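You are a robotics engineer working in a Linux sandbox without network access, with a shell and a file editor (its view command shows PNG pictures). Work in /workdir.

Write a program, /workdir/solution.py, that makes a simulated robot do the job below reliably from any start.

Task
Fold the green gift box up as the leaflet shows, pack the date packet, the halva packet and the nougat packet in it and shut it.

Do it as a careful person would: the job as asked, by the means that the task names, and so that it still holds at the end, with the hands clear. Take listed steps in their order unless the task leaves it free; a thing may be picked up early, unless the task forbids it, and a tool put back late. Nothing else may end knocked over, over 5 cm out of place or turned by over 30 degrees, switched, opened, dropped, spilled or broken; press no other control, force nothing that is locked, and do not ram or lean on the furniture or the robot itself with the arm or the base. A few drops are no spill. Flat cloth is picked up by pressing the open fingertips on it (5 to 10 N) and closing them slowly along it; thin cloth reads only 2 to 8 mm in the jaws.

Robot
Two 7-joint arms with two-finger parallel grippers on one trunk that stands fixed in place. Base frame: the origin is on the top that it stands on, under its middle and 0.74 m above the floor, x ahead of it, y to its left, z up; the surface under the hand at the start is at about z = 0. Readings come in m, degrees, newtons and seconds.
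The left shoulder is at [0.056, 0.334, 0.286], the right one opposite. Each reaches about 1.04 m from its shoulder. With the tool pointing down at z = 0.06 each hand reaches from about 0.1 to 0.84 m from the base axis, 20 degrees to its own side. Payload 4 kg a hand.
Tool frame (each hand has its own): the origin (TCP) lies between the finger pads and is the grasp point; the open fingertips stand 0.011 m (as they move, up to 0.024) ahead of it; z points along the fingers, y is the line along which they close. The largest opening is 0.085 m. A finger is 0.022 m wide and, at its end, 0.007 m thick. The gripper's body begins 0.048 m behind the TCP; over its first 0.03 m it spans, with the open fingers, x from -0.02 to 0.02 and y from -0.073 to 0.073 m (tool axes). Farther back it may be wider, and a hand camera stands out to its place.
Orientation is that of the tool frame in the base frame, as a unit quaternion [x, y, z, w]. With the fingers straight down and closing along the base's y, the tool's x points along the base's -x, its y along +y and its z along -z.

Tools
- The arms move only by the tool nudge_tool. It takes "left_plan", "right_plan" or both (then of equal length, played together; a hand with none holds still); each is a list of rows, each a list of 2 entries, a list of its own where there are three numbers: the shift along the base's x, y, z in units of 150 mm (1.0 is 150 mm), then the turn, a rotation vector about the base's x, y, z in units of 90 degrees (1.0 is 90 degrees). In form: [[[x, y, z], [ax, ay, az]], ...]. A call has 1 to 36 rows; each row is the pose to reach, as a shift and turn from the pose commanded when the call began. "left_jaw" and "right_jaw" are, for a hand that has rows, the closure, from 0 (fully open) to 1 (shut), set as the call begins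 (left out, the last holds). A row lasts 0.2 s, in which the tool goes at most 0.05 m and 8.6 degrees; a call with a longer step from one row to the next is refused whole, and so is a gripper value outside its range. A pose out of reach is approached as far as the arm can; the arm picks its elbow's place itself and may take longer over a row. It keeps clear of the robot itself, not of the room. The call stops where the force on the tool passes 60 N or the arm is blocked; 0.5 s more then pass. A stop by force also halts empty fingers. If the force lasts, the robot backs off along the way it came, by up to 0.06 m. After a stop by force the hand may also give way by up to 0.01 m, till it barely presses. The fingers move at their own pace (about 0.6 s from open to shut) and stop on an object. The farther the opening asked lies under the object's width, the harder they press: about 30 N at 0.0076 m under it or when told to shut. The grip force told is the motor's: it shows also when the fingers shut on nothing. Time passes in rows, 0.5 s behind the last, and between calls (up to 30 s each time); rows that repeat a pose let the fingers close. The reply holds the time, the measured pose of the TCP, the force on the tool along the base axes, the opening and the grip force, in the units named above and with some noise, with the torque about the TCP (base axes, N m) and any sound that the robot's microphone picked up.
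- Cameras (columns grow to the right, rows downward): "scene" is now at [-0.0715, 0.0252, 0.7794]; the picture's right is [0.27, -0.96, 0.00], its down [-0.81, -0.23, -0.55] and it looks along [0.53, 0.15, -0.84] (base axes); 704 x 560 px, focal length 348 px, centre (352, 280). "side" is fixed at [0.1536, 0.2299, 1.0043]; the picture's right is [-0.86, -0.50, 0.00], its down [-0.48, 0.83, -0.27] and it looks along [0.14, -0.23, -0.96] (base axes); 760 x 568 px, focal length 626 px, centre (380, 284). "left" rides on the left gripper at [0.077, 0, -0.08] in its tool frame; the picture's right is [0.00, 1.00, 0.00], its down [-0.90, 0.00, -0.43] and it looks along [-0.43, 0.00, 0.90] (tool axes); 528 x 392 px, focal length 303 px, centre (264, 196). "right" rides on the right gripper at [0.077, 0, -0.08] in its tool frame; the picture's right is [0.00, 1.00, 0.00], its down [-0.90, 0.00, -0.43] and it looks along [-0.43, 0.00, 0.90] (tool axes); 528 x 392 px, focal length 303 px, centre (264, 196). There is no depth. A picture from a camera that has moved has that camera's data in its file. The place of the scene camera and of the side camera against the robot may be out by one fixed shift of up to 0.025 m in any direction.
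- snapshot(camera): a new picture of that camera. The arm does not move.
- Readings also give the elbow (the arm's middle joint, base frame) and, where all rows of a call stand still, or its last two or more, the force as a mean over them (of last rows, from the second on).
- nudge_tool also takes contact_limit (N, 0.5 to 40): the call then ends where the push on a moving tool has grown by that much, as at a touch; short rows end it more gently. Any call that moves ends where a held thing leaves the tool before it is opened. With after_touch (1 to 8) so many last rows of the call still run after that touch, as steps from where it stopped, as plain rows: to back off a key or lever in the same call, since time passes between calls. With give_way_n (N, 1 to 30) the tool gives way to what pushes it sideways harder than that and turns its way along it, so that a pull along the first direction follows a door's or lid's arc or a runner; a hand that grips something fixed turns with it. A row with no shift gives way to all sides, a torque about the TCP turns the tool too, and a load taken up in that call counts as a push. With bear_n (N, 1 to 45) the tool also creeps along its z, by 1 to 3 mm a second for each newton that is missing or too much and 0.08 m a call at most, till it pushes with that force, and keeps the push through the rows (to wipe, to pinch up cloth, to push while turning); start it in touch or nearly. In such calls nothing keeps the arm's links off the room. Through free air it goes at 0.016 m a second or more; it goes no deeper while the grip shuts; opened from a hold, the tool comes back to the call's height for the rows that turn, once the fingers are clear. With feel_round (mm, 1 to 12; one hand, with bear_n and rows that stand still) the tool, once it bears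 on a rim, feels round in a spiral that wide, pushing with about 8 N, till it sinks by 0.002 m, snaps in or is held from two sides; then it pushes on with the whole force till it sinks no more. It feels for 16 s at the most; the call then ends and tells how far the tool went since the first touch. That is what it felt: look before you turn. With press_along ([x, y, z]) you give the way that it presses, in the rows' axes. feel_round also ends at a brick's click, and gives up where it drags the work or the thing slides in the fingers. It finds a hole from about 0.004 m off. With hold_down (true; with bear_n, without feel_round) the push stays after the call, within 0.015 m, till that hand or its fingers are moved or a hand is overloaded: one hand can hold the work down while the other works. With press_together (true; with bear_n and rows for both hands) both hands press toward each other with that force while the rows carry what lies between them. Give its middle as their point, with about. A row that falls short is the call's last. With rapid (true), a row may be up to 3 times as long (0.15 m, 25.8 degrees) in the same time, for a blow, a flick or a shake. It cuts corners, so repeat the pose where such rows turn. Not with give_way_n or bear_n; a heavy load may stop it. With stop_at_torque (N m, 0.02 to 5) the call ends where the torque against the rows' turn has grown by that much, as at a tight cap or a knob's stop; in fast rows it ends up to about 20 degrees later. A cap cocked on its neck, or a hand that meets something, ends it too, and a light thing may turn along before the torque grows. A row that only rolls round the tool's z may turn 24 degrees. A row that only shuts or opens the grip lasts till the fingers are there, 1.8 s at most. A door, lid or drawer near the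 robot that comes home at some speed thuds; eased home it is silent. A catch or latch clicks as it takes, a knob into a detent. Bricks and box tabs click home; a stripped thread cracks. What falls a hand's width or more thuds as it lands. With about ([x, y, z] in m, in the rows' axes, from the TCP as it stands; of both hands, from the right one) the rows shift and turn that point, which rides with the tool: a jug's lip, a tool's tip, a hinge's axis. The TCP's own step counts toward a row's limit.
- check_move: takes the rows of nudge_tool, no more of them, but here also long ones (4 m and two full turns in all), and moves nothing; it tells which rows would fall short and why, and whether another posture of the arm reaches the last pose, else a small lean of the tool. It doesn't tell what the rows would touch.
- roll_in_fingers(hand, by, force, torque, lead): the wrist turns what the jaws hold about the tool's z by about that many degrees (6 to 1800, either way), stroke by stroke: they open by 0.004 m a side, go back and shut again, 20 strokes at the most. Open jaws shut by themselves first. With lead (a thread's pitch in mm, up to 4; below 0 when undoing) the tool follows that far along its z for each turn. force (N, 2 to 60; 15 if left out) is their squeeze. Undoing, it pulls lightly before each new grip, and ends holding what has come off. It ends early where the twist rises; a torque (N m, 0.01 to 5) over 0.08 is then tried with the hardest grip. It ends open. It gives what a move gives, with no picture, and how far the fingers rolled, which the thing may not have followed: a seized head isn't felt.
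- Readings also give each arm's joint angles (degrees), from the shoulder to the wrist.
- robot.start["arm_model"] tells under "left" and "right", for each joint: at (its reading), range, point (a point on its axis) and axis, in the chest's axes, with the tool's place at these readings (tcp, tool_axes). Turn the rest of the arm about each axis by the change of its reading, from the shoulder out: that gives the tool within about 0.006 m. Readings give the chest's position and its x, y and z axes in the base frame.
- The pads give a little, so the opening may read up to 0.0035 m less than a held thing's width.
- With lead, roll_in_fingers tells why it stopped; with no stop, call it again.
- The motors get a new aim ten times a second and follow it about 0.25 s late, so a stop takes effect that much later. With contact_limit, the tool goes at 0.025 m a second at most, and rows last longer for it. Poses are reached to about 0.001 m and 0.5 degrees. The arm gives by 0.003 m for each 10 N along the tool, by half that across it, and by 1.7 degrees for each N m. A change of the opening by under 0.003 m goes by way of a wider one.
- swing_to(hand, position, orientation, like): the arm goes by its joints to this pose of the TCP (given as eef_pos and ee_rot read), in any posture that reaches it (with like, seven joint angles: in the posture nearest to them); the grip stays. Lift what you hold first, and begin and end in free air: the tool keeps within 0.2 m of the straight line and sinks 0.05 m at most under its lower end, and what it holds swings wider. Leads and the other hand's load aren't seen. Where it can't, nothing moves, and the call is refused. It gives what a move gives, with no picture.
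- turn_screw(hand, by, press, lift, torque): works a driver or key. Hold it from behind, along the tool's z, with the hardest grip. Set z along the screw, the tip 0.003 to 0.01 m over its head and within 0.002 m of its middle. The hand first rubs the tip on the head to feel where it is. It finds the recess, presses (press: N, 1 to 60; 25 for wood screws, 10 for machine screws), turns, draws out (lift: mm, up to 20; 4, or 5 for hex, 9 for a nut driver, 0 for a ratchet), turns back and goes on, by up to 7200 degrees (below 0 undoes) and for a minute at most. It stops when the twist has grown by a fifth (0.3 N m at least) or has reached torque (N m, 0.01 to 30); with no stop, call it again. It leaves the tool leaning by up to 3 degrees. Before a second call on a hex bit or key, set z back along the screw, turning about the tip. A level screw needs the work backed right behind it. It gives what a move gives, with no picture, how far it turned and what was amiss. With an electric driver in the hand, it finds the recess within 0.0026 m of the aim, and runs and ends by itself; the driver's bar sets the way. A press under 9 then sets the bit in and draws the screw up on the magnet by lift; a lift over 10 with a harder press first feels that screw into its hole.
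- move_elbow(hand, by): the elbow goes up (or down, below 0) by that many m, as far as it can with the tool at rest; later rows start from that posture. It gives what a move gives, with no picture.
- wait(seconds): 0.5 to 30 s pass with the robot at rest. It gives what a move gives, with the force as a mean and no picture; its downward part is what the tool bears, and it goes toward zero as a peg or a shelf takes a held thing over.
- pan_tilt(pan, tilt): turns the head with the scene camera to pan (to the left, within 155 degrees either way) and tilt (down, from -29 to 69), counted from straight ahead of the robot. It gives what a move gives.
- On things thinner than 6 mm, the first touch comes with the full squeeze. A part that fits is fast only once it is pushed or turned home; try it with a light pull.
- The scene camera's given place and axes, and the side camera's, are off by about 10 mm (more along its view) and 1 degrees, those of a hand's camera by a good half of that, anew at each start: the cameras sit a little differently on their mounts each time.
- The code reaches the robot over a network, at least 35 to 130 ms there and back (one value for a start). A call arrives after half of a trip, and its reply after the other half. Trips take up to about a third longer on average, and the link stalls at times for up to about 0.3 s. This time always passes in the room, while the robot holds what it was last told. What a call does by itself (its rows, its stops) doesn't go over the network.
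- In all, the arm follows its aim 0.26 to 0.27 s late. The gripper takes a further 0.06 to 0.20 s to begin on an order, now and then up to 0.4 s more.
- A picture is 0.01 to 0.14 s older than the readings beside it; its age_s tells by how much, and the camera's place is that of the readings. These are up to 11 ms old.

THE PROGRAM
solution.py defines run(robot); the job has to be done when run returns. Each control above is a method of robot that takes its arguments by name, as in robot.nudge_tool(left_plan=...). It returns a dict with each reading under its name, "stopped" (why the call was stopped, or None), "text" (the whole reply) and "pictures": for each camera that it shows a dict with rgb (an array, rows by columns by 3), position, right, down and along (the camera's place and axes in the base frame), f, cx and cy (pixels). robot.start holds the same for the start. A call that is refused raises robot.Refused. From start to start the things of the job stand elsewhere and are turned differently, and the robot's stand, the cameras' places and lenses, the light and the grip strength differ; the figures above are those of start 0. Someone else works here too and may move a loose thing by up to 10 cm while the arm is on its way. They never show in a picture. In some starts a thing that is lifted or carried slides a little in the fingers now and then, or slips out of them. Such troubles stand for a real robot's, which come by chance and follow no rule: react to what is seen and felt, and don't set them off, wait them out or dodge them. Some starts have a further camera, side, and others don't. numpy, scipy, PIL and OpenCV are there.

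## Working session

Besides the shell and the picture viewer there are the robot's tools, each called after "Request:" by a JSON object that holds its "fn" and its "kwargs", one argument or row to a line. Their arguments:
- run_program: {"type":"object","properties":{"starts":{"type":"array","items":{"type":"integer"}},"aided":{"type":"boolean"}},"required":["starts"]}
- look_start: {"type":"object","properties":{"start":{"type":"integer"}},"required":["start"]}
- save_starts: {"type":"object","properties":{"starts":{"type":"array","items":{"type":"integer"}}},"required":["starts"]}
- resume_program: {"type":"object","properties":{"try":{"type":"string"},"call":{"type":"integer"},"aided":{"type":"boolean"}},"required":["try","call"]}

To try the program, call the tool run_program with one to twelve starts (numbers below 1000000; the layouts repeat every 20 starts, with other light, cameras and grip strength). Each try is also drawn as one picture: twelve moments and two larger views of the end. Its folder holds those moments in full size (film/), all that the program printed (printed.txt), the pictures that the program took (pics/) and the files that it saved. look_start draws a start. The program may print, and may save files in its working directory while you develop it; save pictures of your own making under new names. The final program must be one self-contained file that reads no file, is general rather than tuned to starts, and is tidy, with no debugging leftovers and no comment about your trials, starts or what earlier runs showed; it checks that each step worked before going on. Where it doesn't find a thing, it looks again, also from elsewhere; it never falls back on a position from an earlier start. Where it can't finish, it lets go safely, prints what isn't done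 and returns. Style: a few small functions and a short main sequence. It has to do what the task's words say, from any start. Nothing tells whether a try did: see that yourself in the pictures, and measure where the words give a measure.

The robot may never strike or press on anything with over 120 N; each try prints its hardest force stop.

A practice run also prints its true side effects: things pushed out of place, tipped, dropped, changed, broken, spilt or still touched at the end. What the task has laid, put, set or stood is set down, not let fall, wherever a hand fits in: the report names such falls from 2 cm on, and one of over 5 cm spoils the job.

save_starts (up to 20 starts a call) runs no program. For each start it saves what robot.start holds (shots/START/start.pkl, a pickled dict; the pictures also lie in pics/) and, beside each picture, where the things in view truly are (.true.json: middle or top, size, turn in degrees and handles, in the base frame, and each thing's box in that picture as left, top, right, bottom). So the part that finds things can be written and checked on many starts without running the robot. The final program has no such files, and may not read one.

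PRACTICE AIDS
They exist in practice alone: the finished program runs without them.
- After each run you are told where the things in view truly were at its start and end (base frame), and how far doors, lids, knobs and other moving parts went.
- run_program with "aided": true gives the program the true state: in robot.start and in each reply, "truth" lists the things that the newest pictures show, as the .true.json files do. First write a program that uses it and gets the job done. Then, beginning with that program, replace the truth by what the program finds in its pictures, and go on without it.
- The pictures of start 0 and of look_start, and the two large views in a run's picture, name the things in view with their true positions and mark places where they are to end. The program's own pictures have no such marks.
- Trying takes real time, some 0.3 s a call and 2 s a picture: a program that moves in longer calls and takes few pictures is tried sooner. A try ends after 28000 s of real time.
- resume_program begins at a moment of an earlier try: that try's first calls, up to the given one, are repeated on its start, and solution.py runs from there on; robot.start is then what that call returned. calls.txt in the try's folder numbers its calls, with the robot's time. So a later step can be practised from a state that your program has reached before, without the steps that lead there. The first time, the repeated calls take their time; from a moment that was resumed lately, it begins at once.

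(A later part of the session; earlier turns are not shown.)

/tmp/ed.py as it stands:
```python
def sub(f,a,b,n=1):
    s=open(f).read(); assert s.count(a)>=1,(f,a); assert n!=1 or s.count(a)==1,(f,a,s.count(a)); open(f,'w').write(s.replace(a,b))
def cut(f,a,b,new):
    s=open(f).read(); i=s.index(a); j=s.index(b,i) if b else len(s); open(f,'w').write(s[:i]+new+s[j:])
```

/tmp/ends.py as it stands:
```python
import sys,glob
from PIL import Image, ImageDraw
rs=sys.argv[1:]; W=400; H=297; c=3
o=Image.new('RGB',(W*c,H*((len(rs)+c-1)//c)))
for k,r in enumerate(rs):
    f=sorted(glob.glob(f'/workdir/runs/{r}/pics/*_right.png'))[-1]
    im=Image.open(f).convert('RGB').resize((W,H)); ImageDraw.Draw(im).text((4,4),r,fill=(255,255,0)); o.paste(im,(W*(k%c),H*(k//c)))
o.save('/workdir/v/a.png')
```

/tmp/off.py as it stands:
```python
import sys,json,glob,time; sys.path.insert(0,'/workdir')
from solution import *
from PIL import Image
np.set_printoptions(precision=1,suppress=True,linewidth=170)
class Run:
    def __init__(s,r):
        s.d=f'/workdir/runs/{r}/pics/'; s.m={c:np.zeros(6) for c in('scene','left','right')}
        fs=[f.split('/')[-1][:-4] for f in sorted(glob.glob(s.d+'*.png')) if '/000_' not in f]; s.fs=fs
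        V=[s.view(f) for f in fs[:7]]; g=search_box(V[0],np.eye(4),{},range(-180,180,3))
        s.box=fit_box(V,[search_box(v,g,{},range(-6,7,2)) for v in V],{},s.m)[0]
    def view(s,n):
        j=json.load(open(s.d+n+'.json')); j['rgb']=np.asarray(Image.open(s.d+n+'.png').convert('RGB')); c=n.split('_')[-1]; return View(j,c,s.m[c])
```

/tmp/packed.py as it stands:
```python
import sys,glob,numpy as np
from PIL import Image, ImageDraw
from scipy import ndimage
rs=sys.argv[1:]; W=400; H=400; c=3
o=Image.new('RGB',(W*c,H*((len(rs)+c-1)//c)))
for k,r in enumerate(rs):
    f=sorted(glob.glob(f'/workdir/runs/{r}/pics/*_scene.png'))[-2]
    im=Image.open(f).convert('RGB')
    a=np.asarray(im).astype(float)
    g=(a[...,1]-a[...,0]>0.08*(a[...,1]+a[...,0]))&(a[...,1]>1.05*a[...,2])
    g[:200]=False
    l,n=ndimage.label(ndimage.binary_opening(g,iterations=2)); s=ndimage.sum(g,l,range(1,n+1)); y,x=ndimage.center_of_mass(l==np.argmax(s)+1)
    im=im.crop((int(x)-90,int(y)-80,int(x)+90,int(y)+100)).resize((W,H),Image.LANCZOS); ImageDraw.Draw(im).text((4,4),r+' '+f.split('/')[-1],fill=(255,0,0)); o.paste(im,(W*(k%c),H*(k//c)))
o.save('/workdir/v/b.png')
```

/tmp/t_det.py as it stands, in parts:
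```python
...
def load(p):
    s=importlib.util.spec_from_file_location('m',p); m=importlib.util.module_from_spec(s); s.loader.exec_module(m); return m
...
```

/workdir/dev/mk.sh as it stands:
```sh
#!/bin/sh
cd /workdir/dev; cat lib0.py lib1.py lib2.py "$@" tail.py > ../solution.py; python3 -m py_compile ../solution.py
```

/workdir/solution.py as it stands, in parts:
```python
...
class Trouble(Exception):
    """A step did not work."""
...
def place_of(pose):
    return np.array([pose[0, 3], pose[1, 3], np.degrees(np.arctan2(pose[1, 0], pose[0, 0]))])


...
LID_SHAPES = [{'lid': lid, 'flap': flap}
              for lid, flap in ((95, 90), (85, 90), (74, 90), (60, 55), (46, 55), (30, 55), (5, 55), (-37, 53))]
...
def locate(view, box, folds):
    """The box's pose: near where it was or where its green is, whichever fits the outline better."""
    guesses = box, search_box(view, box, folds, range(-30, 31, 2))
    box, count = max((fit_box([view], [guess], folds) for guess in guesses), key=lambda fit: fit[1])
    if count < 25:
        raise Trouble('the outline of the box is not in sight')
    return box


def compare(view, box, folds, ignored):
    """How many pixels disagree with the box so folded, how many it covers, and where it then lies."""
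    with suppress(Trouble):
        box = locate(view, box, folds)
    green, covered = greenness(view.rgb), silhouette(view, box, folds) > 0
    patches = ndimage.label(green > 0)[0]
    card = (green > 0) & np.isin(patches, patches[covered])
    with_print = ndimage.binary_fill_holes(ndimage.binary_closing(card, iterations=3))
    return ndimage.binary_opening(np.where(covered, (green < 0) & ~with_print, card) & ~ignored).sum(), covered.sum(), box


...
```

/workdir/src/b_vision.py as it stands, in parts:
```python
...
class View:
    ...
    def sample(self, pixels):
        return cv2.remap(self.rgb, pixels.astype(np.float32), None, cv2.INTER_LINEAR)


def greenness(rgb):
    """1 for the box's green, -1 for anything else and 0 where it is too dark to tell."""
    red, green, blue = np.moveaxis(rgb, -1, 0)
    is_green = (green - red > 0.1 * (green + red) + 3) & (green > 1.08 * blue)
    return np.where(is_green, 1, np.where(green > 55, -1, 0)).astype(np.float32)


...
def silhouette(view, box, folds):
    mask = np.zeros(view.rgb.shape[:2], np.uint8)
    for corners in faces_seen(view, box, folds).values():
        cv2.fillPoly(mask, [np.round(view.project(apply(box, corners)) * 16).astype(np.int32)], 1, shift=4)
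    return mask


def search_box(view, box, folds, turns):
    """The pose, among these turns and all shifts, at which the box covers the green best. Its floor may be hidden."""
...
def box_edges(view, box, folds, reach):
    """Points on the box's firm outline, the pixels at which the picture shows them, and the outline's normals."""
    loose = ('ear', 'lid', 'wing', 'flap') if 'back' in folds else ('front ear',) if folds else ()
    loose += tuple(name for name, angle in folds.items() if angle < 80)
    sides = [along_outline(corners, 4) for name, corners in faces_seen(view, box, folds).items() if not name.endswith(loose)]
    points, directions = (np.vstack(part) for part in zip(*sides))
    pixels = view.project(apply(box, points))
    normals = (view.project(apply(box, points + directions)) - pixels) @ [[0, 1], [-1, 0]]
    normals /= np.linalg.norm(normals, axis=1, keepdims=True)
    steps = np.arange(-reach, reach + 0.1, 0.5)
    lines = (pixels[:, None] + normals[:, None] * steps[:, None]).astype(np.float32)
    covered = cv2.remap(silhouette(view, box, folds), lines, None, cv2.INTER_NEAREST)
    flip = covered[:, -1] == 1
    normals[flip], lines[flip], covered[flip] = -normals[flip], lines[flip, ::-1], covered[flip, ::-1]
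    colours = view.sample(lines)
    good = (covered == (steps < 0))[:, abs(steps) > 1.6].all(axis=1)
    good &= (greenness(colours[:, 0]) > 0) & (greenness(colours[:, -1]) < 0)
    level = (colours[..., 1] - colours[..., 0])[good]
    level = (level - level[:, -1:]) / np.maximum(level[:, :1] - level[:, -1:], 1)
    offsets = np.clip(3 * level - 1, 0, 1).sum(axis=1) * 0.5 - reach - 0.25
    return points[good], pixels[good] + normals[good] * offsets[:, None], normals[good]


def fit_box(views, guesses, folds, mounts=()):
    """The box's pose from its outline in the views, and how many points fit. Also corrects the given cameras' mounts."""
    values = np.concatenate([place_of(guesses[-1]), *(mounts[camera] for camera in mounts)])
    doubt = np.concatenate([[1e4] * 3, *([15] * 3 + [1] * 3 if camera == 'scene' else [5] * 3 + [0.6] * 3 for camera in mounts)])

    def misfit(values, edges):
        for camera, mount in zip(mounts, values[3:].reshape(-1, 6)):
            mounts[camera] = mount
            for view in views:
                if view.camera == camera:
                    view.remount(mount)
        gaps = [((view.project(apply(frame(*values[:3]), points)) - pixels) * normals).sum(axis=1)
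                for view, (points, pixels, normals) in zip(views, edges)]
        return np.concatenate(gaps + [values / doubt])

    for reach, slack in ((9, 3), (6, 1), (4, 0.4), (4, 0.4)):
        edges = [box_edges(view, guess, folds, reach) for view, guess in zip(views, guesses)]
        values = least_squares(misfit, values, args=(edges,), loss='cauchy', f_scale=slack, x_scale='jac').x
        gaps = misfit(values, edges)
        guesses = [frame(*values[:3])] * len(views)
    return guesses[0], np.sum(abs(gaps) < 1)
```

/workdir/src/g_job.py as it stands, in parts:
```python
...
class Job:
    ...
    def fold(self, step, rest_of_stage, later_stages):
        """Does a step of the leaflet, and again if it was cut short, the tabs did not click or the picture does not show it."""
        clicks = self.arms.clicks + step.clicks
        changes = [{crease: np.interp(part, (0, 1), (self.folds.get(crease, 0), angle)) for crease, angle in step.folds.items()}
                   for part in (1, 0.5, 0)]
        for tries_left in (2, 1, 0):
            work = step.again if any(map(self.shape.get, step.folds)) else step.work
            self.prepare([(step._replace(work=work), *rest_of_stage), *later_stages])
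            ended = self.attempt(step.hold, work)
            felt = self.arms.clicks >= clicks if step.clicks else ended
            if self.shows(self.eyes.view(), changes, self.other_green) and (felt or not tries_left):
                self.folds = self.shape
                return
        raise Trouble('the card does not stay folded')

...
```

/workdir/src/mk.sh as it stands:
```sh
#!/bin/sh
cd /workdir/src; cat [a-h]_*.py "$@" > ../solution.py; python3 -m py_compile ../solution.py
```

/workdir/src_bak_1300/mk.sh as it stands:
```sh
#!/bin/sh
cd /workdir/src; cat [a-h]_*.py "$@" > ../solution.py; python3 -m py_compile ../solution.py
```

```bash
cd /workdir; cp -r src src_bak_1500; cp solution.py dev/solution_v2.py; cat /tmp/ed.py; python3 - <<'E'
p='/workdir/src/b_vision.py'; s=open(p).read()
a=s.index("    steps = np.arange(-reach, reach + 0.1, 0.5)\n"); b=s.index("def fit_box")
s=s[:a]+'''
    def across(*steps):
        return (pixels[:, None] + normals[:, None] * np.array(steps)[:, None]).astype(np.float32)

    covered = cv2.remap(silhouette(view, box, folds), across(-4, -2, 2, 4), None, cv2.INTER_NEAREST) @ [1, 1, -1, -1]
    normals *= np.sign(covered)[:, None]
    steps = np.arange(-reach, reach + 0.1, 0.5)
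    reddening = np.diff(view.sample(across(*steps)) @ (1.5, -1, 0))
    weights = np.maximum(reddening - reddening.max(axis=1, keepdims=True) / 2, 1e-6)
    pixels += normals * (weights @ (steps[1:] - 0.25) / weights.sum(axis=1))[:, None]
    inside, outside = view.sample(across(-2, 3)).transpose(1, 0, 2)
    good = (abs(covered) == 2) & (greenness(outside) < 0) & ((outside - inside) @ (1, -1, 0) > 6)
    return points[good], pixels[good], normals[good]


'''+s[b:]
open(p,'w').write(s)
E
cd src; ./mk.sh; cd ..; cat > /tmp/ev4.py <<'E'
exec(open('/tmp/off.py').read())
import pickle
T=pickle.load(open('/tmp/ds.pkl','rb')); U=pickle.load(open('/tmp/dsA.pkl','rb'))+pickle.load(open('/tmp/dsB.pkl','rb'))
if sys.argv[1]=='T':
  for r in sorted({x['run'] for x in T}):
    R=Run(r); print(r,R.m['scene'])
    for x in T:
        if x['run']!=r: continue
        v=R.view(x['pic'].split('/')[-1])
        b=R.box if x['name']=='survey' else locate(v,x['old'],x['folds'])
        print('   ',x['name'][-10:],place_of(np.linalg.inv(b)@x['true']),end='')
    print()
else:
  for r in sorted({x['run'] for x in U}):
    R=Run(r); out=[]; prev=None; C=[]
    for x in U:
        if x['run']!=r: continue
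        v=R.view(x['pic'].split('/')[-1]); b,c=fit_box([v],[x['old']],x['folds'])
        if c<150:
            b2,c2=fit_box([v],[search_box(v,b,x['folds'],range(-180,180,3))],x['folds']); out.append((x['pic'][-9:-6],x['name'],int(c),int(c2))); c=max(c,c2)
        C.append(c)
    last=[f for f in R.fs if f.endswith('right')][-1]
    v=R.view(last); fits=[compare(v,b,{**x['folds'],**s},np.False_) for s in LID_SHAPES[:3]]
    print(r,min(C),out,'lid',[round(100*float(w/a),1) for w,a,_ in fits],place_of(np.linalg.inv(b)@fits[0][2]),fit_box([v],[fits[0][2]],{**x['folds'],**LID_SHAPES[0]})[1],flush=True)
E
export OMP_NUM_THREADS=1 OPENBLAS_NUM_THREADS=1
python3 /tmp/ev4.py T > /tmp/a2.log 2>&1 &
python3 /tmp/ev4.py U > /tmp/b2.log 2>&1; wait; cat /tmp/a2.log /tmp/b2.log
```

```text
def sub(f,a,b,n=1):
    s=open(f).read(); assert s.count(a)>=1,(f,a); assert n!=1 or s.count(a)==1,(f,a,s.count(a)); open(f,'w').write(s.replace(a,b))
def cut(f,a,b,new):
    s=open(f).read(); i=s.index(a); j=s.index(b,i) if b else len(s); open(f,'w').write(s[:i]+new+s[j:])
079_start106 [ 5.5  3.2 21.9 -0.3  0.8  1.4]
    front wall [-1.3  1.6 -0.2]     back wall [-1.   0.5  0. ]    ft ears in [-1.3  0.8  0. ]    ht ears in [ 0.1  1.3 -0.2]    right side [0.1 4.1 0.3]    left side [-1.6  1.4  0.1]    left wing [-1.1  0.7  0.3]    right wing [-1.3  0.3  0.4]    flap [-1.1  0.1  0.2]    pack date [-1.7  0.4  0.2]    pack halva [-1.6  0.4  0.1]    ack nougat [-1.6  0.3  0.2]
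079_start111 [-1.6  5.7  5.9  0.  -0.3  0.8]
    survey [-0.  -0.6  0.1]    front wall [-1.  -0.8  0.2]     back wall [-0.4 -0.4  0.2]    ft ears in [-0.9 -0.3  0.2]    ht ears in [-0.6 -1.2 -0.1]    right side [-0.9 -0.   0. ]    left side [-0.4 -1.4  0.2]    left wing [-0.7 -1.9 -0.3]    right wing [-1.  -2.   0.3]    flap [-1.4 -1.3  0.4]    pack date [-0.4 -1.6  0.2]    pack halva [-1.3 -1.5  0.1]    ack nougat [-0.8 -1.9 -0.1]
079_start112 [ 4.3 -3.6 28.1 -1.1  0.7  0.2]
    survey [-0.4 -0.6  0.2]    front wall [-0.8 -0.5  0.3]     back wall [-0.1 -0.7  0.2]    ft ears in [ 0.4 -0.8 -0.1]    ht ears in [-0.4 -0.3  0.1]    right side [-0.5 -0.1  0.1]    left side [ 0.3 -0.9  0.2]    left wing [ 0.8 -0.7 -0.1]    right wing [-0.3 -1.4 -0.8]    flap [ 0.3 -0.8 -0.3]    pack date [ 0.5 -1.6 -0.5]    pack halva [ 0.  -0.8 -0.5]    ack nougat [-0.  -0.9 -0.6]
080_start100 [ 4.3 11.7 11.  -1.   0.1  1.1]
    survey [-0.5 -0.2 -0. ]    front wall [-0.6  0.   0.5]     back wall [-0.3 -0.   0.3]    ft ears in [-0.1 -0.2  0.2]    ht ears in [-0.6 -0.4  0.2]    right side [-1.   0.   0.2]    left side [-0.2 -0.8  0.5]    left wing [-0.3 -0.8  0. ]    right wing [-0.2 -1.6  0.4]    flap [-0.6 -0.9  0.2]    pack date [-0.5 -1.4  0.2]    pack halva [-0.5 -1.4  0.2]    ack nougat [-0.7 -1.   0.4]
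080_start101 [-8.6  8.4  2.9 -0.1 -0.7 -0.2]
    survey [-1.6 -0.7 -0. ]    front wall [-2.1 -0.4  0.3]     back wall [-2.2 -0.5  0.2]    ft ears in [-1.6 -1.4  0.1]    ht ears in [-1.9 -0.5 -0.2]
080_start108 [-3.6  8.4  7.8  0.3  0.6  0.1]
    survey [-1.4 -1.1  0.2]    front wall [-2.3 -1.3  0. ]     back wall [-1.3  0.   0.5]    ft ears in [-0.7 -2.2  0.1]    ht ears in [-0.8 -0.5 -0.1]
081_start101 [-10.2   8.6   2.8  -0.1  -0.7  -0. ]
    right side [ 0.3 -1.5  0.3]
081_start108 [-4.7  8.6  7.7  0.3  0.7  0.2]
    right side [-1.5  2.   0.5]    left side [-0.9  1.2  0.7]
082_start101 [-7.6  8.3  3.  -0.1 -0.8 -0.3]
    left side [-1.3 -0.7  0.1]
077_start106 185 [] lid [2.2, 3.2, 9.9] [-1.1  0.6  0.1] 218
077_start107 120 [('125', 2, 57, 236), ('131', 2, 57, 120), ('148', 2, 57, 232), ('149', 2, 59, 232)] lid [0.4, 3.8, 10.6] [-0.4 -0.9  0.6] 192
077_start112 221 [] lid [0.4, 4.0, 10.8] [-0.2 -1.2  0.2] 181
077_start116 217 [] lid [0.8, 4.2, 10.6] [-0.1 -0.2  0.8] 188
077_start118 183 [] lid [0.4, 3.5, 10.4] [-0.3 -0.4  0. ] 195
078_start108 229 [] lid [0.3, 2.6, 9.0] [-0.2 -0.4  0.2] 195
078_start111 213 [] lid [1.1, 4.8, 11.6] [-1.5 -1.1  0.2] 178
078_start113 203 [('173', 3, 24, 235)] lid [2.9, 5.8, 12.0] [-0.6 -0.7 -0. ] 207
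078_start115 181 [] lid [0.4, 4.3, 10.6] [-0.1 -1.3  0.1] 182
078_start119 216 [] lid [1.3, 4.7, 11.5] [-0.9 -0.7  0. ] 203
083_start210 210 [] lid [2.5, 4.7, 13.1] [-0.5  0.1  0.3] 188
083_start211 200 [] lid [0.3, 2.8, 10.1] [-0.8 -0.7 -0. ] 179
083_start212 218 [] lid [0.9, 4.3, 10.5] [-0.6 -0.5  0.2] 190
083_start214 66 [('097', 1, 55, 250), ('102', 1, 66, 50), ('120', 1, 57, 353), ('121', 1, 59, 354), ('127', 1, 58, 279), ('150', 1, 47, 196), ('151', 1, 46, 196), ('161', 1, 63, 228), ('171', 2, 52, 230), ('176', 3, 54, 228)] lid [136.8, 136.8, 136.8] [ 0.  0. -0.] 3
083_start219 222 [] lid [2.7, 5.6, 12.2] [-0.  -0.1  0. ] 187
```

```bash
cd /workdir; python3 - <<'E'
exec(open('/tmp/ed.py').read())
import subprocess
f=subprocess.getoutput("grep -l 'def locate' src/[a-h]_*.py")
cut(f,"    guesses = box, search_box(view, box, folds, range(-30, 31, 2))","def compare",'''    for span, enough in ((30, 120), (180, 60)):
        guesses = box, search_box(view, box, folds, range(-span, span + 1, 2))
        found, count = max((fit_box([view], [guess], folds) for guess in guesses), key=lambda fit: fit[1])
        if count > enough:
            return found
    raise Trouble('the outline of the box is not in sight')


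''')
sub('src/g_job.py','for tries_left in (2, 1, 0):','for tries_left in reversed(range(4)):')
E
cd src; ./mk.sh; cd ..; sed -n 50,100p runs/083_start210/calls.txt | tr '\n' ';'; grep -n "def raise_front" -A32 solution.py;  grep -n "class Arms" -A100 solution.py | sed -n 1,85p
```

```text
50 126.9 s nudge_tool;51 127.7 s nudge_tool;52 132.8 s nudge_tool;53 135.5 s swing_to;54 136.3 s swing_to;55 136.3 s snapshot;56 137.1 s snapshot;57 149.7 s nudge_tool;58 151.1 s nudge_tool;59 152.9 s nudge_tool;60 153.0 s snapshot;61 158.9 s nudge_tool;62 160.3 s nudge_tool;63 163.7 s nudge_tool;64 166.7 s nudge_tool;65 168.5 s nudge_tool;66 179.1 s wait;67 181.4 s nudge_tool;68 183.6 s nudge_tool;69 184.7 s nudge_tool;70 186.2 s nudge_tool;71 187.0 s nudge_tool;72 191.6 s nudge_tool;73 194.5 s swing_to;74 195.3 s swing_to;75 195.4 s snapshot;76 196.1 s snapshot;77 208.5 s nudge_tool;78 209.5 s nudge_tool;79 210.4 s nudge_tool;80 212.2 s nudge_tool;81 212.3 s snapshot;82 217.6 s nudge_tool;83 221.4 s nudge_tool;84 225.0 s nudge_tool;85 226.5 s nudge_tool;86 227.6 s nudge_tool;87 232.6 s nudge_tool;88 233.5 s nudge_tool;89 234.7 s nudge_tool;90 239.7 s nudge_tool;91 240.7 s nudge_tool;92 242.9 s nudge_tool;93 253.5 s wait;94 255.4 s nudge_tool;95 257.8 s nudge_tool;96 258.8 s nudge_tool;97 260.6 s nudge_tool;98 261.3 s nudge_tool;99 265.7 s nudge_tool;100 266.9 s swing_to;428:def raise_front():
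429-    crease = Crease(frame(-59, 0, 0), 57.5, 85, 0)
430-    yield from crease.get_under('right', 6, 7, -130)
431-    rising = ((12, 6, 7, 4), (18, 6, 7, 8), (25, 6, 6, 12), (35, 6, 5, 15), (45, 10, 4, 15), (55, 14, 3, 15))
432-    upright = [crease.tips(crease.face(angle, 45), lean=20) for angle in (75, 92)]
433-    yield Move('right', [crease.carry(*stage) for stage in rising] + upright, step=8)
434-    yield from crease.overfold('right', 161, 20, 22)
435-    yield Move('right', [crease.tips((-35, 80)), shift(y=-130) @ over(crease.tips((-35, 80)))])
436-
437-
438-def raise_back():
439-    """Lifts wall and lid by the far edge. The hand then turns its camera away from the lid and goes down to the wall."""
440-    origin = frame(59, 0, 180)
441-    crease = Crease(origin, 223.5, 85, 180)
442-    yield from crease.get_under('left', 5, 14)
443-    rising = ((7, 5, 5), (12, 4.5, 10), (18, 4.5, 15), (25, 4, 17), (35, 3.5, 18), (45, 3, 18), (55, 2, 18), (68, 1, 18))
444-    yield Move('left', [crease.carry(angle, 14, press, lean) for angle, press, lean in rising], step=20)
445-    x, z = crease.face(75, 198.5)
446-    yield Move('left', [Crease(origin, 0, 0, 180).tips((x, z), lean=20)], SHUT)
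447-    turning = [origin @ at((x - 10, 0, z + 3), tool(yaw, -20)) for yaw in (240, 300, 360)]
448-    crease, upright = Crease(origin, 0, 85, 0), crease.face(88, 187.5)
449-    yield Move('left', turning + [Crease(origin, 0, 0, 0).tips(upright, lean=25)])
450-    yield Move('left', [crease.tips(upright, lean=25)] * 3, 85)
451-    down = crease.stride(88, 187.5, 155, 25) + [crease.tips(crease.face(90, 76), lean=25)] + crease.stride(90, 76, 45, 25)
452-    yield Move('left', down, step=25)
453-    yield from crease.overfold('left', 175, 25, 45)
454-    away = at((240, 0, 130), tool(180, 20))
455-    yield Move('left', [at((139, 0, 40), tool(180, 45)), away, over(away)])
456-
457-
458-def fold_ears():
459-    """The shut fingers sweep each ear far into the box and let it spring back to square."""
460-    def behind(end, angle, z, lean_x=0, lean_y=0, radius=40):
757:class Arms:
758-    """Moves the hands through poses in the base frame and keeps the last readings."""
759-
760-    def __init__(self, robot):
761-        self.robot, self.reply, self.clicks = robot, robot.start, 0
762-        self.aims = {hand: self.pose(hand) for hand in SIGN}
763-
764-    def pose(self, hand):
765-        pose = shift(*np.multiply(self.reply[f'{hand}_eef_pos'], 1000))
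766-        pose[:3, :3] = Rotation.from_quat(self.reply[f'{hand}_ee_rot']).as_matrix()
767-        return pose
768-
769-    def opening(self, hand):
770-        return 1000 * self.reply[f'{hand}_opening']
771-
772-    def plan(self, hand, poses):
773-        return [np.divide(difference(self.aims[hand], pose), [[150], [90]]).tolist() for pose in poses]
774-
775-    def can_go(self, hand, poses):
776-        return 'every row is in reach' in self.robot.check_move(**{f'{hand}_plan': self.plan(hand, poses)})['text']
777-
778-    def go(self, paths, step=45, opening=None, **options):
779-        """Returns True if the way ended early at the touch that contact_limit asks for."""
780-        if opening is not None:
781-            options.update({f'{hand}_jaw': float(np.clip(1 - opening / 85, 0, 1)) for hand in paths})
782-        rows = list(zip(*paths.values()))
783-        while rows:
784-            rows = in_rows([self.aims[hand] for hand in paths], rows, step)
785-            done = min(len(rows), 22)
786-            plans = {f'{hand}_plan': self.plan(hand, poses) for hand, poses in zip(paths, zip(*rows[:done]))}
787-            self.reply = self.robot.nudge_tool(**plans, **options)
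788-            self.clicks += ' '.join(re.findall('heard:.*', self.reply['text'])).count('click')
789-            stop = self.reply['stopped']
790-            self.aims.update(zip(paths, map(self.pose, paths) if stop or 'bear_n' in options else rows[done - 1]))
791-            if stop and 'held thing left' in stop:
792-                done = int(re.search(r'row (\d+)', stop).group(1)) - 1
793-            elif stop and 'contact_limit' in options:
794-                return True
795-            elif stop or re.search('out of reach|would meet', self.reply['text']):
796-                self.aims.update({hand: self.pose(hand) for hand in paths})
797-                raise Trouble(stop or 'a hand cannot get where it should')
798-            rows = rows[done:]
799-        return False
800-
801-    def perform(self, moves, box=np.eye(4)):
802-        for move in moves:
803-            path = [box @ pose for pose in move.path]
804-            self.go({move.hand: path}, move.step, move.opening, **{'contact_limit': move.limit} if move.limit else {})
805-            squeezing = self.reply[f'{move.hand}_gripper_force'] > 12
806-            if squeezing and move.opening is not None and self.opening(move.hand) > move.opening + 20:
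807-                raise Trouble('something is jammed between the fingers')
808-            if move.push:
809-                self.go({move.hand: path[-1:] * 6}, bear_n=move.push, hold_down=True, press_along=[0, 0, -1])
810-            if move.wait:
811-                self.reply = self.robot.wait(seconds=move.wait)
812-
813-    def go_home(self, turning=True):
814-        """Lifts the hands, takes them out of the picture and gives the arms their usual posture."""
815-        ends = {hand: HOME[hand] if turning else shift(*difference(aim, HOME[hand])[0]) @ aim for hand, aim in self.aims.items()}
816-        self.go({hand: [over(self.aims[hand])] for hand in SIGN})
817-        with suppress(Trouble):
818-            self.go({hand: [ends[hand]] for hand in SIGN})
819-        for hand, pose in HOME.items():
820-            self.reply = self.robot.swing_to(hand=hand, position=(pose[:3, 3] / 1000).tolist(), like=POSTURE[hand],
821-                                             orientation=Rotation.from_matrix(pose[:3, :3]).as_quat().tolist())
822-        self.aims = {hand: self.pose(hand) for hand in SIGN}
823-
824-    def let_go(self, hands):
825-        """Opens the hands while it lifts them, one after the other."""
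826-        for hand in hands:
827-            self.aims[hand] = pose = self.pose(hand)
828-            with suppress(Trouble):
829-                self.go({hand: [pose] * 3 + [shift(z=20) @ pose]}, 20, self.opening(hand) + 15)
830-                self.go({hand: [self.aims[hand]] * 2 + [over(pose)]}, 20, self.opening(hand) + 30)
831-
832-
833-class Eyes:
834-    """Takes pictures, with each camera's mount corrected as far as it is known."""
835-
836-    def __init__(self, robot):
837-        self.robot = robot
838-        self.mounts = {camera: np.zeros(6) for camera in ('scene', 'left', 'right')}
839-
840-    def view(self, camera='scene'):
841-        return View(self.robot.snapshot(camera=camera)['pictures'][camera], camera, self.mounts[camera])
```

Request:
{"fn": "run_program", "kwargs": {
  "starts": [214,234,230]
}}

```text
start 214: the program ran to its end; ended at 1040 s after 448 calls; force stops 0; side effects: none; picture: runs/084_start214/film.png
truly, at the start (base frame, m): green gift box middle [0.325, 0.358, 0.002], turned -116.0 degrees; date packet middle [0.579, 0.53, 0.011], turned -105.0 degrees; green gift box inside top [0.329, 0.356, 0.003], turned -116.0 degrees; halva packet middle [0.445, 0.074, 0.01], turned -142.0 degrees; nougat packet middle [0.064, 0.185, 0.01], turned 134.0 degrees; wooden handle bar middle [0.335, 0.0, 0.007], turned 0.0 degrees; tea glass middle [0.42, -0.08, 0.038], turned 0.0 degrees; brass thumb nut middle [0.495, -0.005, 0.007], turned 0.0 degrees; tea glass middle [0.5, -0.085, 0.038], turned 0.0 degrees; green gift box right lid wing middle [0.434, 0.183, 0.002], turned to 0.0 degrees (shut 90.0, open 0.0); green gift box right back ear middle [0.349, 0.211, 0.002], turned to 0.0 degrees (shut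 90.0, open 0.0); tea glass middle [0.422, -0.16, 0.038], turned 0.0 degrees; green gift box left inner wall middle [0.411, 0.53, 0.002], turned to 0.0 degrees (shut 90.0, open 0.0); green gift box right inner wall middle [0.24, 0.186, 0.002], turned to 0.0 degrees (shut 90.0, open 0.0); green gift box left wall top middle [0.396, 0.501, 0.002], turned to 0.0 degrees (shut 90.0, open 0.0); green gift box right wall top middle [0.254, 0.215, 0.002], turned to 0.0 degrees (shut 90.0, open 0.0)
truly, at the end (base frame, m): green gift box middle [0.285, 0.18, 0.002], turned -108.0 degrees; date packet middle [0.306, 0.23, 0.014], turned 163.0 degrees; green gift box inside top [0.289, 0.179, 0.003], turned -108.0 degrees; halva packet middle [0.273, 0.126, 0.013], turned -18.0 degrees; nougat packet middle [0.289, 0.176, 0.013], turned -18.0 degrees; tea glass middle [0.42, -0.24, 0.038], turned 0.0 degrees; wooden tea carrier middle [0.29, -0.205, 0.065], turned -90.0 degrees; tea glass middle [0.422, -0.16, 0.038], turned 0.0 degrees; tea glass middle [0.5, -0.245, 0.038], turned 0.0 degrees; green tin middle [0.322, -0.42, 0.029], turned -86.0 degrees; tea infuser middle [0.5, -0.327, 0.039], turned 0.0 degrees; tea glass middle [0.502, -0.165, 0.038], turned 0.0 degrees; tea glass middle [0.42, -0.08, 0.038], turned 0.0 degrees; blue tin middle [0.24, -0.42, 0.029], turned -95.0 degrees; green gift box left wall top middle [0.314, 0.27, 0.059], turned to 91.5 degrees (shut 90.0, open 0.0); tea glass middle [0.5, -0.085, 0.038], turned 0.0 degrees
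truly, parts that move: green gift box right lid wing turns from 90 (shut) to 0 (open) degrees: 0 at the start, -0.4 to 155.4 on the way, 92.1 at the end; green gift box right back ear turns from 90 (shut) to 0 (open) degrees: 0 at the start, -57 to 158.9 on the way, 89.5 at the end; green gift box left inner wall turns from 90 (shut) to 0 (open) degrees: 0 at the start, 0 to 98 on the way, 87.8 at the end; green gift box right inner wall turns from 90 (shut) to 0 (open) degrees: 0 at the start, 0 to 99.2 on the way, 88.4 at the end; green gift box left wall top turns from 90 (shut) to 0 (open) degrees: 0 at the start, 0 to 98.3 on the way, 91.5 at the end; green gift box right wall top turns from 90 (shut) to 0 (open) degrees: 0 at the start, 0 to 98.4 on the way, 90.9 at the end; green gift box left front ear turns from 90 (shut) to 0 (open) degrees: -0 at the start, -51.2 to 154.3 on the way, 89.5 at the end; green gift box left outer wall turns from 90 (shut) to 0 (open) degrees: -0 at the start, -0 to 90.4 on the way, 89.5 at the end
The box is folded, packed and shut.

start 234: the program ran to its end; ended at 1084 s after 467 calls; force stops 0; side effects: none; picture: runs/084_start234/film.png
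truly, at the start (base frame, m): green gift box middle [0.325, 0.358, 0.002], turned -116.0 degrees; date packet middle [0.579, 0.53, 0.011], turned -105.0 degrees; green gift box inside top [0.329, 0.356, 0.003], turned -116.0 degrees; halva packet middle [0.445, 0.074, 0.01], turned -142.0 degrees; nougat packet middle [0.064, 0.185, 0.01], turned 134.0 degrees; tea glass middle [0.42, -0.08, 0.038], turned 0.0 degrees; wooden handle bar middle [0.335, 0.0, 0.007], turned 0.0 degrees; tea glass middle [0.5, -0.085, 0.038], turned 0.0 degrees; brass thumb nut middle [0.495, -0.005, 0.007], turned 0.0 degrees; green gift box left inner wall middle [0.411, 0.53, 0.002], turned to 0.0 degrees (shut 90.0, open 0.0); tea glass middle [0.422, -0.16, 0.038], turned 0.0 degrees; green gift box left wall top middle [0.396, 0.501, 0.002], turned to 0.0 degrees (shut 90.0, open 0.0); tea glass middle [0.502, -0.165, 0.038], turned 0.0 degrees; green gift box right lid wing middle [0.434, 0.183, 0.002], turned to 0.0 degrees (shut 90.0, open 0.0); green gift box left outer wall middle [0.382, 0.472, 0.002], turned to -0.0 degrees (shut 90.0, open 0.0); green gift box right back ear middle [0.349, 0.211, 0.002], turned to 0.0 degrees (shut 90.0, open 0.0)
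truly, at the end (base frame, m): green gift box middle [0.286, 0.18, 0.002], turned -108.0 degrees; date packet middle [0.307, 0.234, 0.014], turned 164.0 degrees; green gift box inside top [0.29, 0.179, 0.003], turned -108.0 degrees; halva packet middle [0.276, 0.134, 0.013], turned -21.0 degrees; nougat packet middle [0.288, 0.178, 0.013], turned -18.0 degrees; tea glass middle [0.42, -0.24, 0.038], turned 0.0 degrees; wooden tea carrier middle [0.29, -0.205, 0.065], turned -90.0 degrees; tea glass middle [0.422, -0.16, 0.038], turned 0.0 degrees; tea glass middle [0.5, -0.245, 0.038], turned 0.0 degrees; green tin middle [0.322, -0.42, 0.029], turned -86.0 degrees; tea infuser middle [0.5, -0.327, 0.039], turned 0.0 degrees; tea glass middle [0.502, -0.165, 0.038], turned 0.0 degrees; tea glass middle [0.42, -0.08, 0.038], turned 0.0 degrees; blue tin middle [0.24, -0.42, 0.029], turned -95.0 degrees; green gift box left wall top middle [0.315, 0.271, 0.059], turned to 91.7 degrees (shut 90.0, open 0.0); tea glass middle [0.5, -0.085, 0.038], turned 0.0 degrees
truly, parts that move: green gift box left inner wall turns from 90 (shut) to 0 (open) degrees: 0 at the start, 0 to 99.2 on the way, 87.6 at the end; green gift box left wall top turns from 90 (shut) to 0 (open) degrees: 0 at the start, 0 to 98.3 on the way, 91.7 at the end; green gift box right lid wing turns from 90 (shut) to 0 (open) degrees: 0 at the start, 0 to 153.7 on the way, 91.1 at the end; green gift box left outer wall turns from 90 (shut) to 0 (open) degrees: -0 at the start, -0 to 90.4 on the way, 89.5 at the end; green gift box right back ear turns from 90 (shut) to 0 (open) degrees: 0 at the start, -55.3 to 157.3 on the way, 89.5 at the end; green gift box left front ear turns from 90 (shut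) to 0 (open) degrees: -0 at the start, -45 to 155.1 on the way, 89.5 at the end; green gift box left back ear turns from 90 (shut) to 0 (open) degrees: 0 at the start, -55.3 to 157.2 on the way, 89.5 at the end; green gift box back wall turns from 90 (shut) to 0 (open) degrees: -0 at the start, -0 to 153.8 on the way, 86 at the end
the nougat packet is not in the fingers; trying again
The box is folded, packed and shut.

start 230: the program ran to its end; ended at 1020 s after 458 calls; force stops 0; side effects: none; picture: runs/084_start230/film.png
truly, at the start (base frame, m): green gift box middle [0.25, 0.214, 0.002], turned -110.0 degrees; date packet middle [0.534, 0.384, 0.011], turned 102.0 degrees; green gift box inside top [0.254, 0.212, 0.003], turned -110.0 degrees; halva packet middle [0.413, -0.046, 0.01], turned -104.0 degrees; nougat packet middle [0.153, -0.043, 0.01], turned 163.0 degrees; green gift box right lid wing middle [0.379, 0.053, 0.002], turned to 0.0 degrees (shut 90.0, open 0.0); green gift box right back ear middle [0.291, 0.071, 0.002], turned to 0.0 degrees (shut 90.0, open 0.0); green gift box left inner wall middle [0.314, 0.394, 0.002], turned to 0.0 degrees (shut 90.0, open 0.0); green gift box lid middle [0.414, 0.155, 0.002], turned to -0.0 degrees (shut 90.0, open 0.0); brass thumb nut middle [0.445, -0.155, 0.007], turned 0.0 degrees; wooden handle bar middle [0.285, -0.15, 0.007], turned 0.0 degrees; green gift box tuck flap middle [0.492, 0.128, 0.002], turned to -0.0 degrees (shut 90.0, open 0.0); green gift box back wall middle [0.333, 0.184, 0.002], turned to -0.0 degrees (shut 90.0, open 0.0); tea glass middle [0.37, -0.23, 0.038], turned 0.0 degrees; green gift box right wall top middle [0.196, 0.063, 0.002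], turned to 0.0 degrees (shut 90.0, open 0.0); green gift box right outer wall middle [0.207, 0.093, 0.002], turned to -0.0 degrees (shut 90.0, open 0.0)
truly, at the end (base frame, m): green gift box middle [0.3, 0.141, 0.002], turned -108.0 degrees; date packet middle [0.323, 0.19, 0.014], turned -17.0 degrees; green gift box inside top [0.304, 0.139, 0.003], turned -108.0 degrees; halva packet middle [0.285, 0.086, 0.013], turned 161.0 degrees; nougat packet middle [0.304, 0.137, 0.013], turned -18.0 degrees; tea glass middle [0.37, -0.23, 0.038], turned 0.0 degrees; tea glass middle [0.372, -0.31, 0.038], turned 0.0 degrees; tea glass middle [0.45, -0.235, 0.038], turned 0.0 degrees; tea glass middle [0.452, -0.315, 0.038], turned 0.0 degrees; tea glass middle [0.37, -0.39, 0.038], turned 0.0 degrees; wooden handle bar middle [0.285, -0.15, 0.007], turned 0.0 degrees; wooden tea carrier middle [0.24, -0.355, 0.065], turned -90.0 degrees; brass thumb nut middle [0.445, -0.155, 0.007], turned 0.0 degrees; tea glass middle [0.45, -0.395, 0.038], turned 0.0 degrees; tea infuser middle [0.45, -0.477, 0.039], turned 0.0 degrees; green gift box left wall top middle [0.329, 0.231, 0.059], turned to 91.7 degrees (shut 90.0, open 0.0)
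truly, parts that move: green gift box right lid wing turns from 90 (shut) to 0 (open) degrees: 0 at the start, -0.3 to 155.2 on the way, 91.8 at the end; green gift box right back ear turns from 90 (shut) to 0 (open) degrees: 0 at the start, -53.4 to 157.1 on the way, 89.5 at the end; green gift box left inner wall turns from 90 (shut) to 0 (open) degrees: 0 at the start, 0 to 96.4 on the way, 87.6 at the end; green gift box lid turns from 90 (shut) to 0 (open) degrees: -0 at the start, -73.9 to 96.7 on the way, 96.6 at the end; green gift box tuck flap turns from 90 (shut) to 0 (open) degrees: -0 at the start, -0 to 113.2 on the way, 82.3 at the end; green gift box back wall turns from 90 (shut) to 0 (open) degrees: -0 at the start, -0 to 153.3 on the way, 85.3 at the end; green gift box right wall top turns from 90 (shut) to 0 (open) degrees: 0 at the start, 0 to 98.4 on the way, 91.4 at the end; green gift box right outer wall turns from 90 (shut) to 0 (open) degrees: -0 at the start, -0 to 90.5 on the way, 89.5 at the end
the date packet is not in the fingers; trying again
the halva packet is not in the fingers; trying again
The box is folded, packed and shut.
```

```bash
cd /workdir; sed -n 28,56p runs/083_start210/calls.txt | tr '\n' ';'; echo; sed -n 28,60p runs/084_start230/calls.txt | tr '\n' ';'; echo; cat runs/083_start210/printed.txt; ls runs/083_start210/pics/*.png | xargs -n1 basename | head -24 | tr '\n' ' '; ls runs/083_start210/film; grep -n "def press_floor" -A12 solution.py; grep -n "^def step" -A16 solution.py; grep -n "class Crease" -A62 solution.py; python3 /tmp/ends.py 084_start214 084_start234 084_start230 083_start210 083_start211 083_start212 083_start219;  python3 /tmp/packed.py 084_start214 084_start234 084_start230 083_start210 083_start211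 083_start212 083_start219
```

```text
28 59.3 s snapshot;29 72.1 s nudge_tool;30 75.5 s nudge_tool;31 78.8 s nudge_tool;32 81.0 s nudge_tool;33 83.3 s nudge_tool;34 84.1 s nudge_tool;35 86.3 s nudge_tool;36 87.6 s swing_to;37 89.1 s swing_to;38 89.2 s snapshot;39 102.1 s nudge_tool;40 103.0 s nudge_tool;41 104.8 s nudge_tool;42 104.9 s snapshot;43 110.9 s nudge_tool;44 112.2 s nudge_tool;45 115.6 s nudge_tool;46 117.1 s nudge_tool;47 118.5 s nudge_tool;48 121.7 s nudge_tool;49 123.5 s nudge_tool;50 126.9 s nudge_tool;51 127.7 s nudge_tool;52 132.8 s nudge_tool;53 135.5 s swing_to;54 136.3 s swing_to;55 136.3 s snapshot;56 137.1 s snapshot;
28 61.2 s nudge_tool;29 61.3 s snapshot;30 64.3 s nudge_tool;31 64.4 s snapshot;32 67.4 s nudge_tool;33 67.5 s snapshot;34 68.3 s nudge_tool;35 71.3 s nudge_tool;36 72.2 s swing_to;37 73.8 s swing_to;38 77.6 s snapshot;39 92.4 s nudge_tool;40 95.8 s nudge_tool;41 99.1 s nudge_tool;42 101.3 s nudge_tool;43 103.6 s nudge_tool;44 104.5 s nudge_tool;45 106.8 s nudge_tool;46 108.3 s swing_to;47 110.5 s swing_to;48 110.5 s snapshot;49 124.8 s nudge_tool;50 125.5 s nudge_tool;51 127.3 s nudge_tool;52 127.4 s snapshot;53 132.8 s nudge_tool;54 134.2 s nudge_tool;55 137.6 s nudge_tool;56 140.6 s nudge_tool;57 142.4 s nudge_tool;58 153.0 s wait;59 154.6 s nudge_tool;60 156.8 s nudge_tool;
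stopped in row 5 (left hand): the force on the tool passed its limit at 60 N (the readings are from after the stop); the commanded pose is now the measured one; trying again
The box is folded, packed and shut.
000_left.png 000_right.png 000_scene.png 000_side.png 007_scene.png 009_left.png 012_left.png 014_left.png 022_right.png 024_right.png 027_right.png 033_scene.png 034_scene.png 035_scene.png 049_scene.png 054_scene.png 071_scene.png 072_scene.png 077_scene.png 095_scene.png 096_scene.png 102_scene.png 127_scene.png 128_scene.png 00_0s.png
01_89s.png
02_208s.png
03_325s.png
04_452s.png
05_597s.png
06_703s.png
07_797s.png
08_839s.png
09_866s.png
10_910s.png
11_977s.png
361:def press_floor(point, attitude, force):
362-    pose = at((*point, 5), attitude)
363-    return [Move('left', [over(pose), shift(z=25) @ pose], SHUT), Move('left', [pose], push=force)], [Move('left', [over(pose)])]
364-
365-
366-def pinch_wall(x):
367-    pose = at((x, 94.5, 32), tool())
368-    clear = shift(z=90) @ pose
369-    grip = [Move('left', [over(clear), clear, pose], 30), Move('left', [pose] * 4, 2), Move('left', [shift(z=-1) @ pose])]
370-    return grip, [Move('left', [pose] * 2, 26), Move('left', [over(clear)])]
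371-
372-
373-def press_rim():
702:def step(name, holding, work, folds, side='left', again=None, clicks=0):
703-    """Steps are written for the left of the box; those on the right are their mirror images."""
704-    work = list(work)
705-    parts = [holding[0], work + holding[1], (again or work) + holding[1]]
706-    folds = {crease.format(side): angle for crease, angle in folds.items()}
707-    return Step(name.format(side), *(parts if side == 'left' else map(mirrored, parts)), folds, clicks)
708-
709-
710-def side_step(holding, side):
711-    folds = {'{} outer': 90, '{} top': 90, '{} inner': 90}
712-    return step('fold the {} side', holding, [*raise_side(), *tuck_side()], folds, side, [*catch_side(), *tuck_side()], 2)
713-
714-
715-def by_right(holding):
716-    return [mirrored(moves) for moves in holding]
717-
718-
380:class Crease:
381-    """Poses for two fingertips side by side at a flat panel's crease. Here x points from the panel across the crease."""
382-
383-    def __init__(self, origin, length, opening, yaw):
384-        self.origin, self.length, self.opening, self.yaw = origin, length, opening, yaw
385-
386-    def tips(self, first, second=None, lean=0):
387-        """The fingertips' leading edges at these (x, z)."""
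388-        first, second = np.array(first), np.array(first if second is None else second)
389-        twist, tilt = np.degrees(np.arcsin((first - second) / (self.opening + 7)))
390-        x, z = (first + second) / 2
391-        attitude = spin(z=-twist) @ spin(x=tilt) @ tool(self.yaw, -lean)
392-        return self.origin @ at((x, 0, z), attitude, self.opening, x=-11 * cos(self.yaw))
393-
394-    @staticmethod
395-    def face(angle, radius, gap=1.5):
396-        """A point on the underside of the panel when it is raised by that angle."""
397-        return -radius * cos(angle) - gap * sin(angle), 1.5 + radius * sin(angle) - gap * cos(angle)
398-
399-    def get_under(self, hand, press, rise, aside=0):
400-        """One fingertip rubs the edge upward, the other slips under it, then the first follows."""
401-        near, far, inside = -self.length - 5, -self.length - 14, press - self.length
402-        start = self.tips((near, 8), (far, 8))
403-        yield Move(hand, [shift(y=aside) @ over(start), shift(z=70) @ start, start], self.opening)
404-        low = -0.5
405-        yield Move(hand, [self.tips(*pair) for pair in (
406-            ((near, low), (far, low)), ((inside, low), (near, low)), ((inside, rise), (near, low)),
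407-            ((inside, rise), (inside, low)), ((near + 2, rise), (inside + 1, low)),
408-            ((near + 2, low), (inside + 1, low)), ((inside, low), (inside, low)))], step=8)
409-
410-    def carry(self, angle, up, press, lean):
411-        """The panel's edge rests on the fingers' flanks, that far up from their tips."""
412-        x = -self.length * cos(angle) + up * sin(lean) + press * cos(lean)
413-        return self.tips((x, self.length * sin(angle) - up * cos(lean) + press * sin(lean) / 2), lean=lean)
414-
415-    def overfold(self, hand, angle, lean, last_lean):
416-        """Holds the wall far over, so that it springs back to upright."""
417-        yield Move(hand, [self.tips(self.face(a, 45), lean=lean) for a in (110, 130, 150, angle)], step=15, wait=10)
418-        back = zip((150, 130, 110, 90, 70), np.interp((0, 0, 1, 2, 4), (0, 4), (lean, last_lean)))
419-        yield Move(hand, [self.tips(self.face(a, 45), lean=b) for a, b in back], step=30)
420-
421-    def stride(self, angle, start, end, lean):
422-        """The fingertips step down the panel one after the other."""
423-        old, new = ([self.face(angle, radius, gap) for gap in (1.5, 11.5)] for radius in (start, end))
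424-        pairs = (old[0], old[1]), (old[0], new[1]), (old[0], new[0]), (old[1], new[0]), (new[1], new[0]), (new[0], new[0])
425-        return [self.tips(*pair, lean) for pair in pairs]
426-
427-
428-def raise_front():
429-    crease = Crease(frame(-59, 0, 0), 57.5, 85, 0)
430-    yield from crease.get_under('right', 6, 7, -130)
431-    rising = ((12, 6, 7, 4), (18, 6, 7, 8), (25, 6, 6, 12), (35, 6, 5, 15), (45, 10, 4, 15), (55, 14, 3, 15))
432-    upright = [crease.tips(crease.face(angle, 45), lean=20) for angle in (75, 92)]
433-    yield Move('right', [crease.carry(*stage) for stage in rising] + upright, step=8)
434-    yield from crease.overfold('right', 161, 20, 22)
435-    yield Move('right', [crease.tips((-35, 80)), shift(y=-130) @ over(crease.tips((-35, 80)))])
436-
437-
438-def raise_back():
439-    """Lifts wall and lid by the far edge. The hand then turns its camera away from the lid and goes down to the wall."""
440-    origin = frame(59, 0, 180)
441-    crease = Crease(origin, 223.5, 85, 180)
442-    yield from crease.get_under('left', 5, 14)xargs: basename: terminated by signal 13
```

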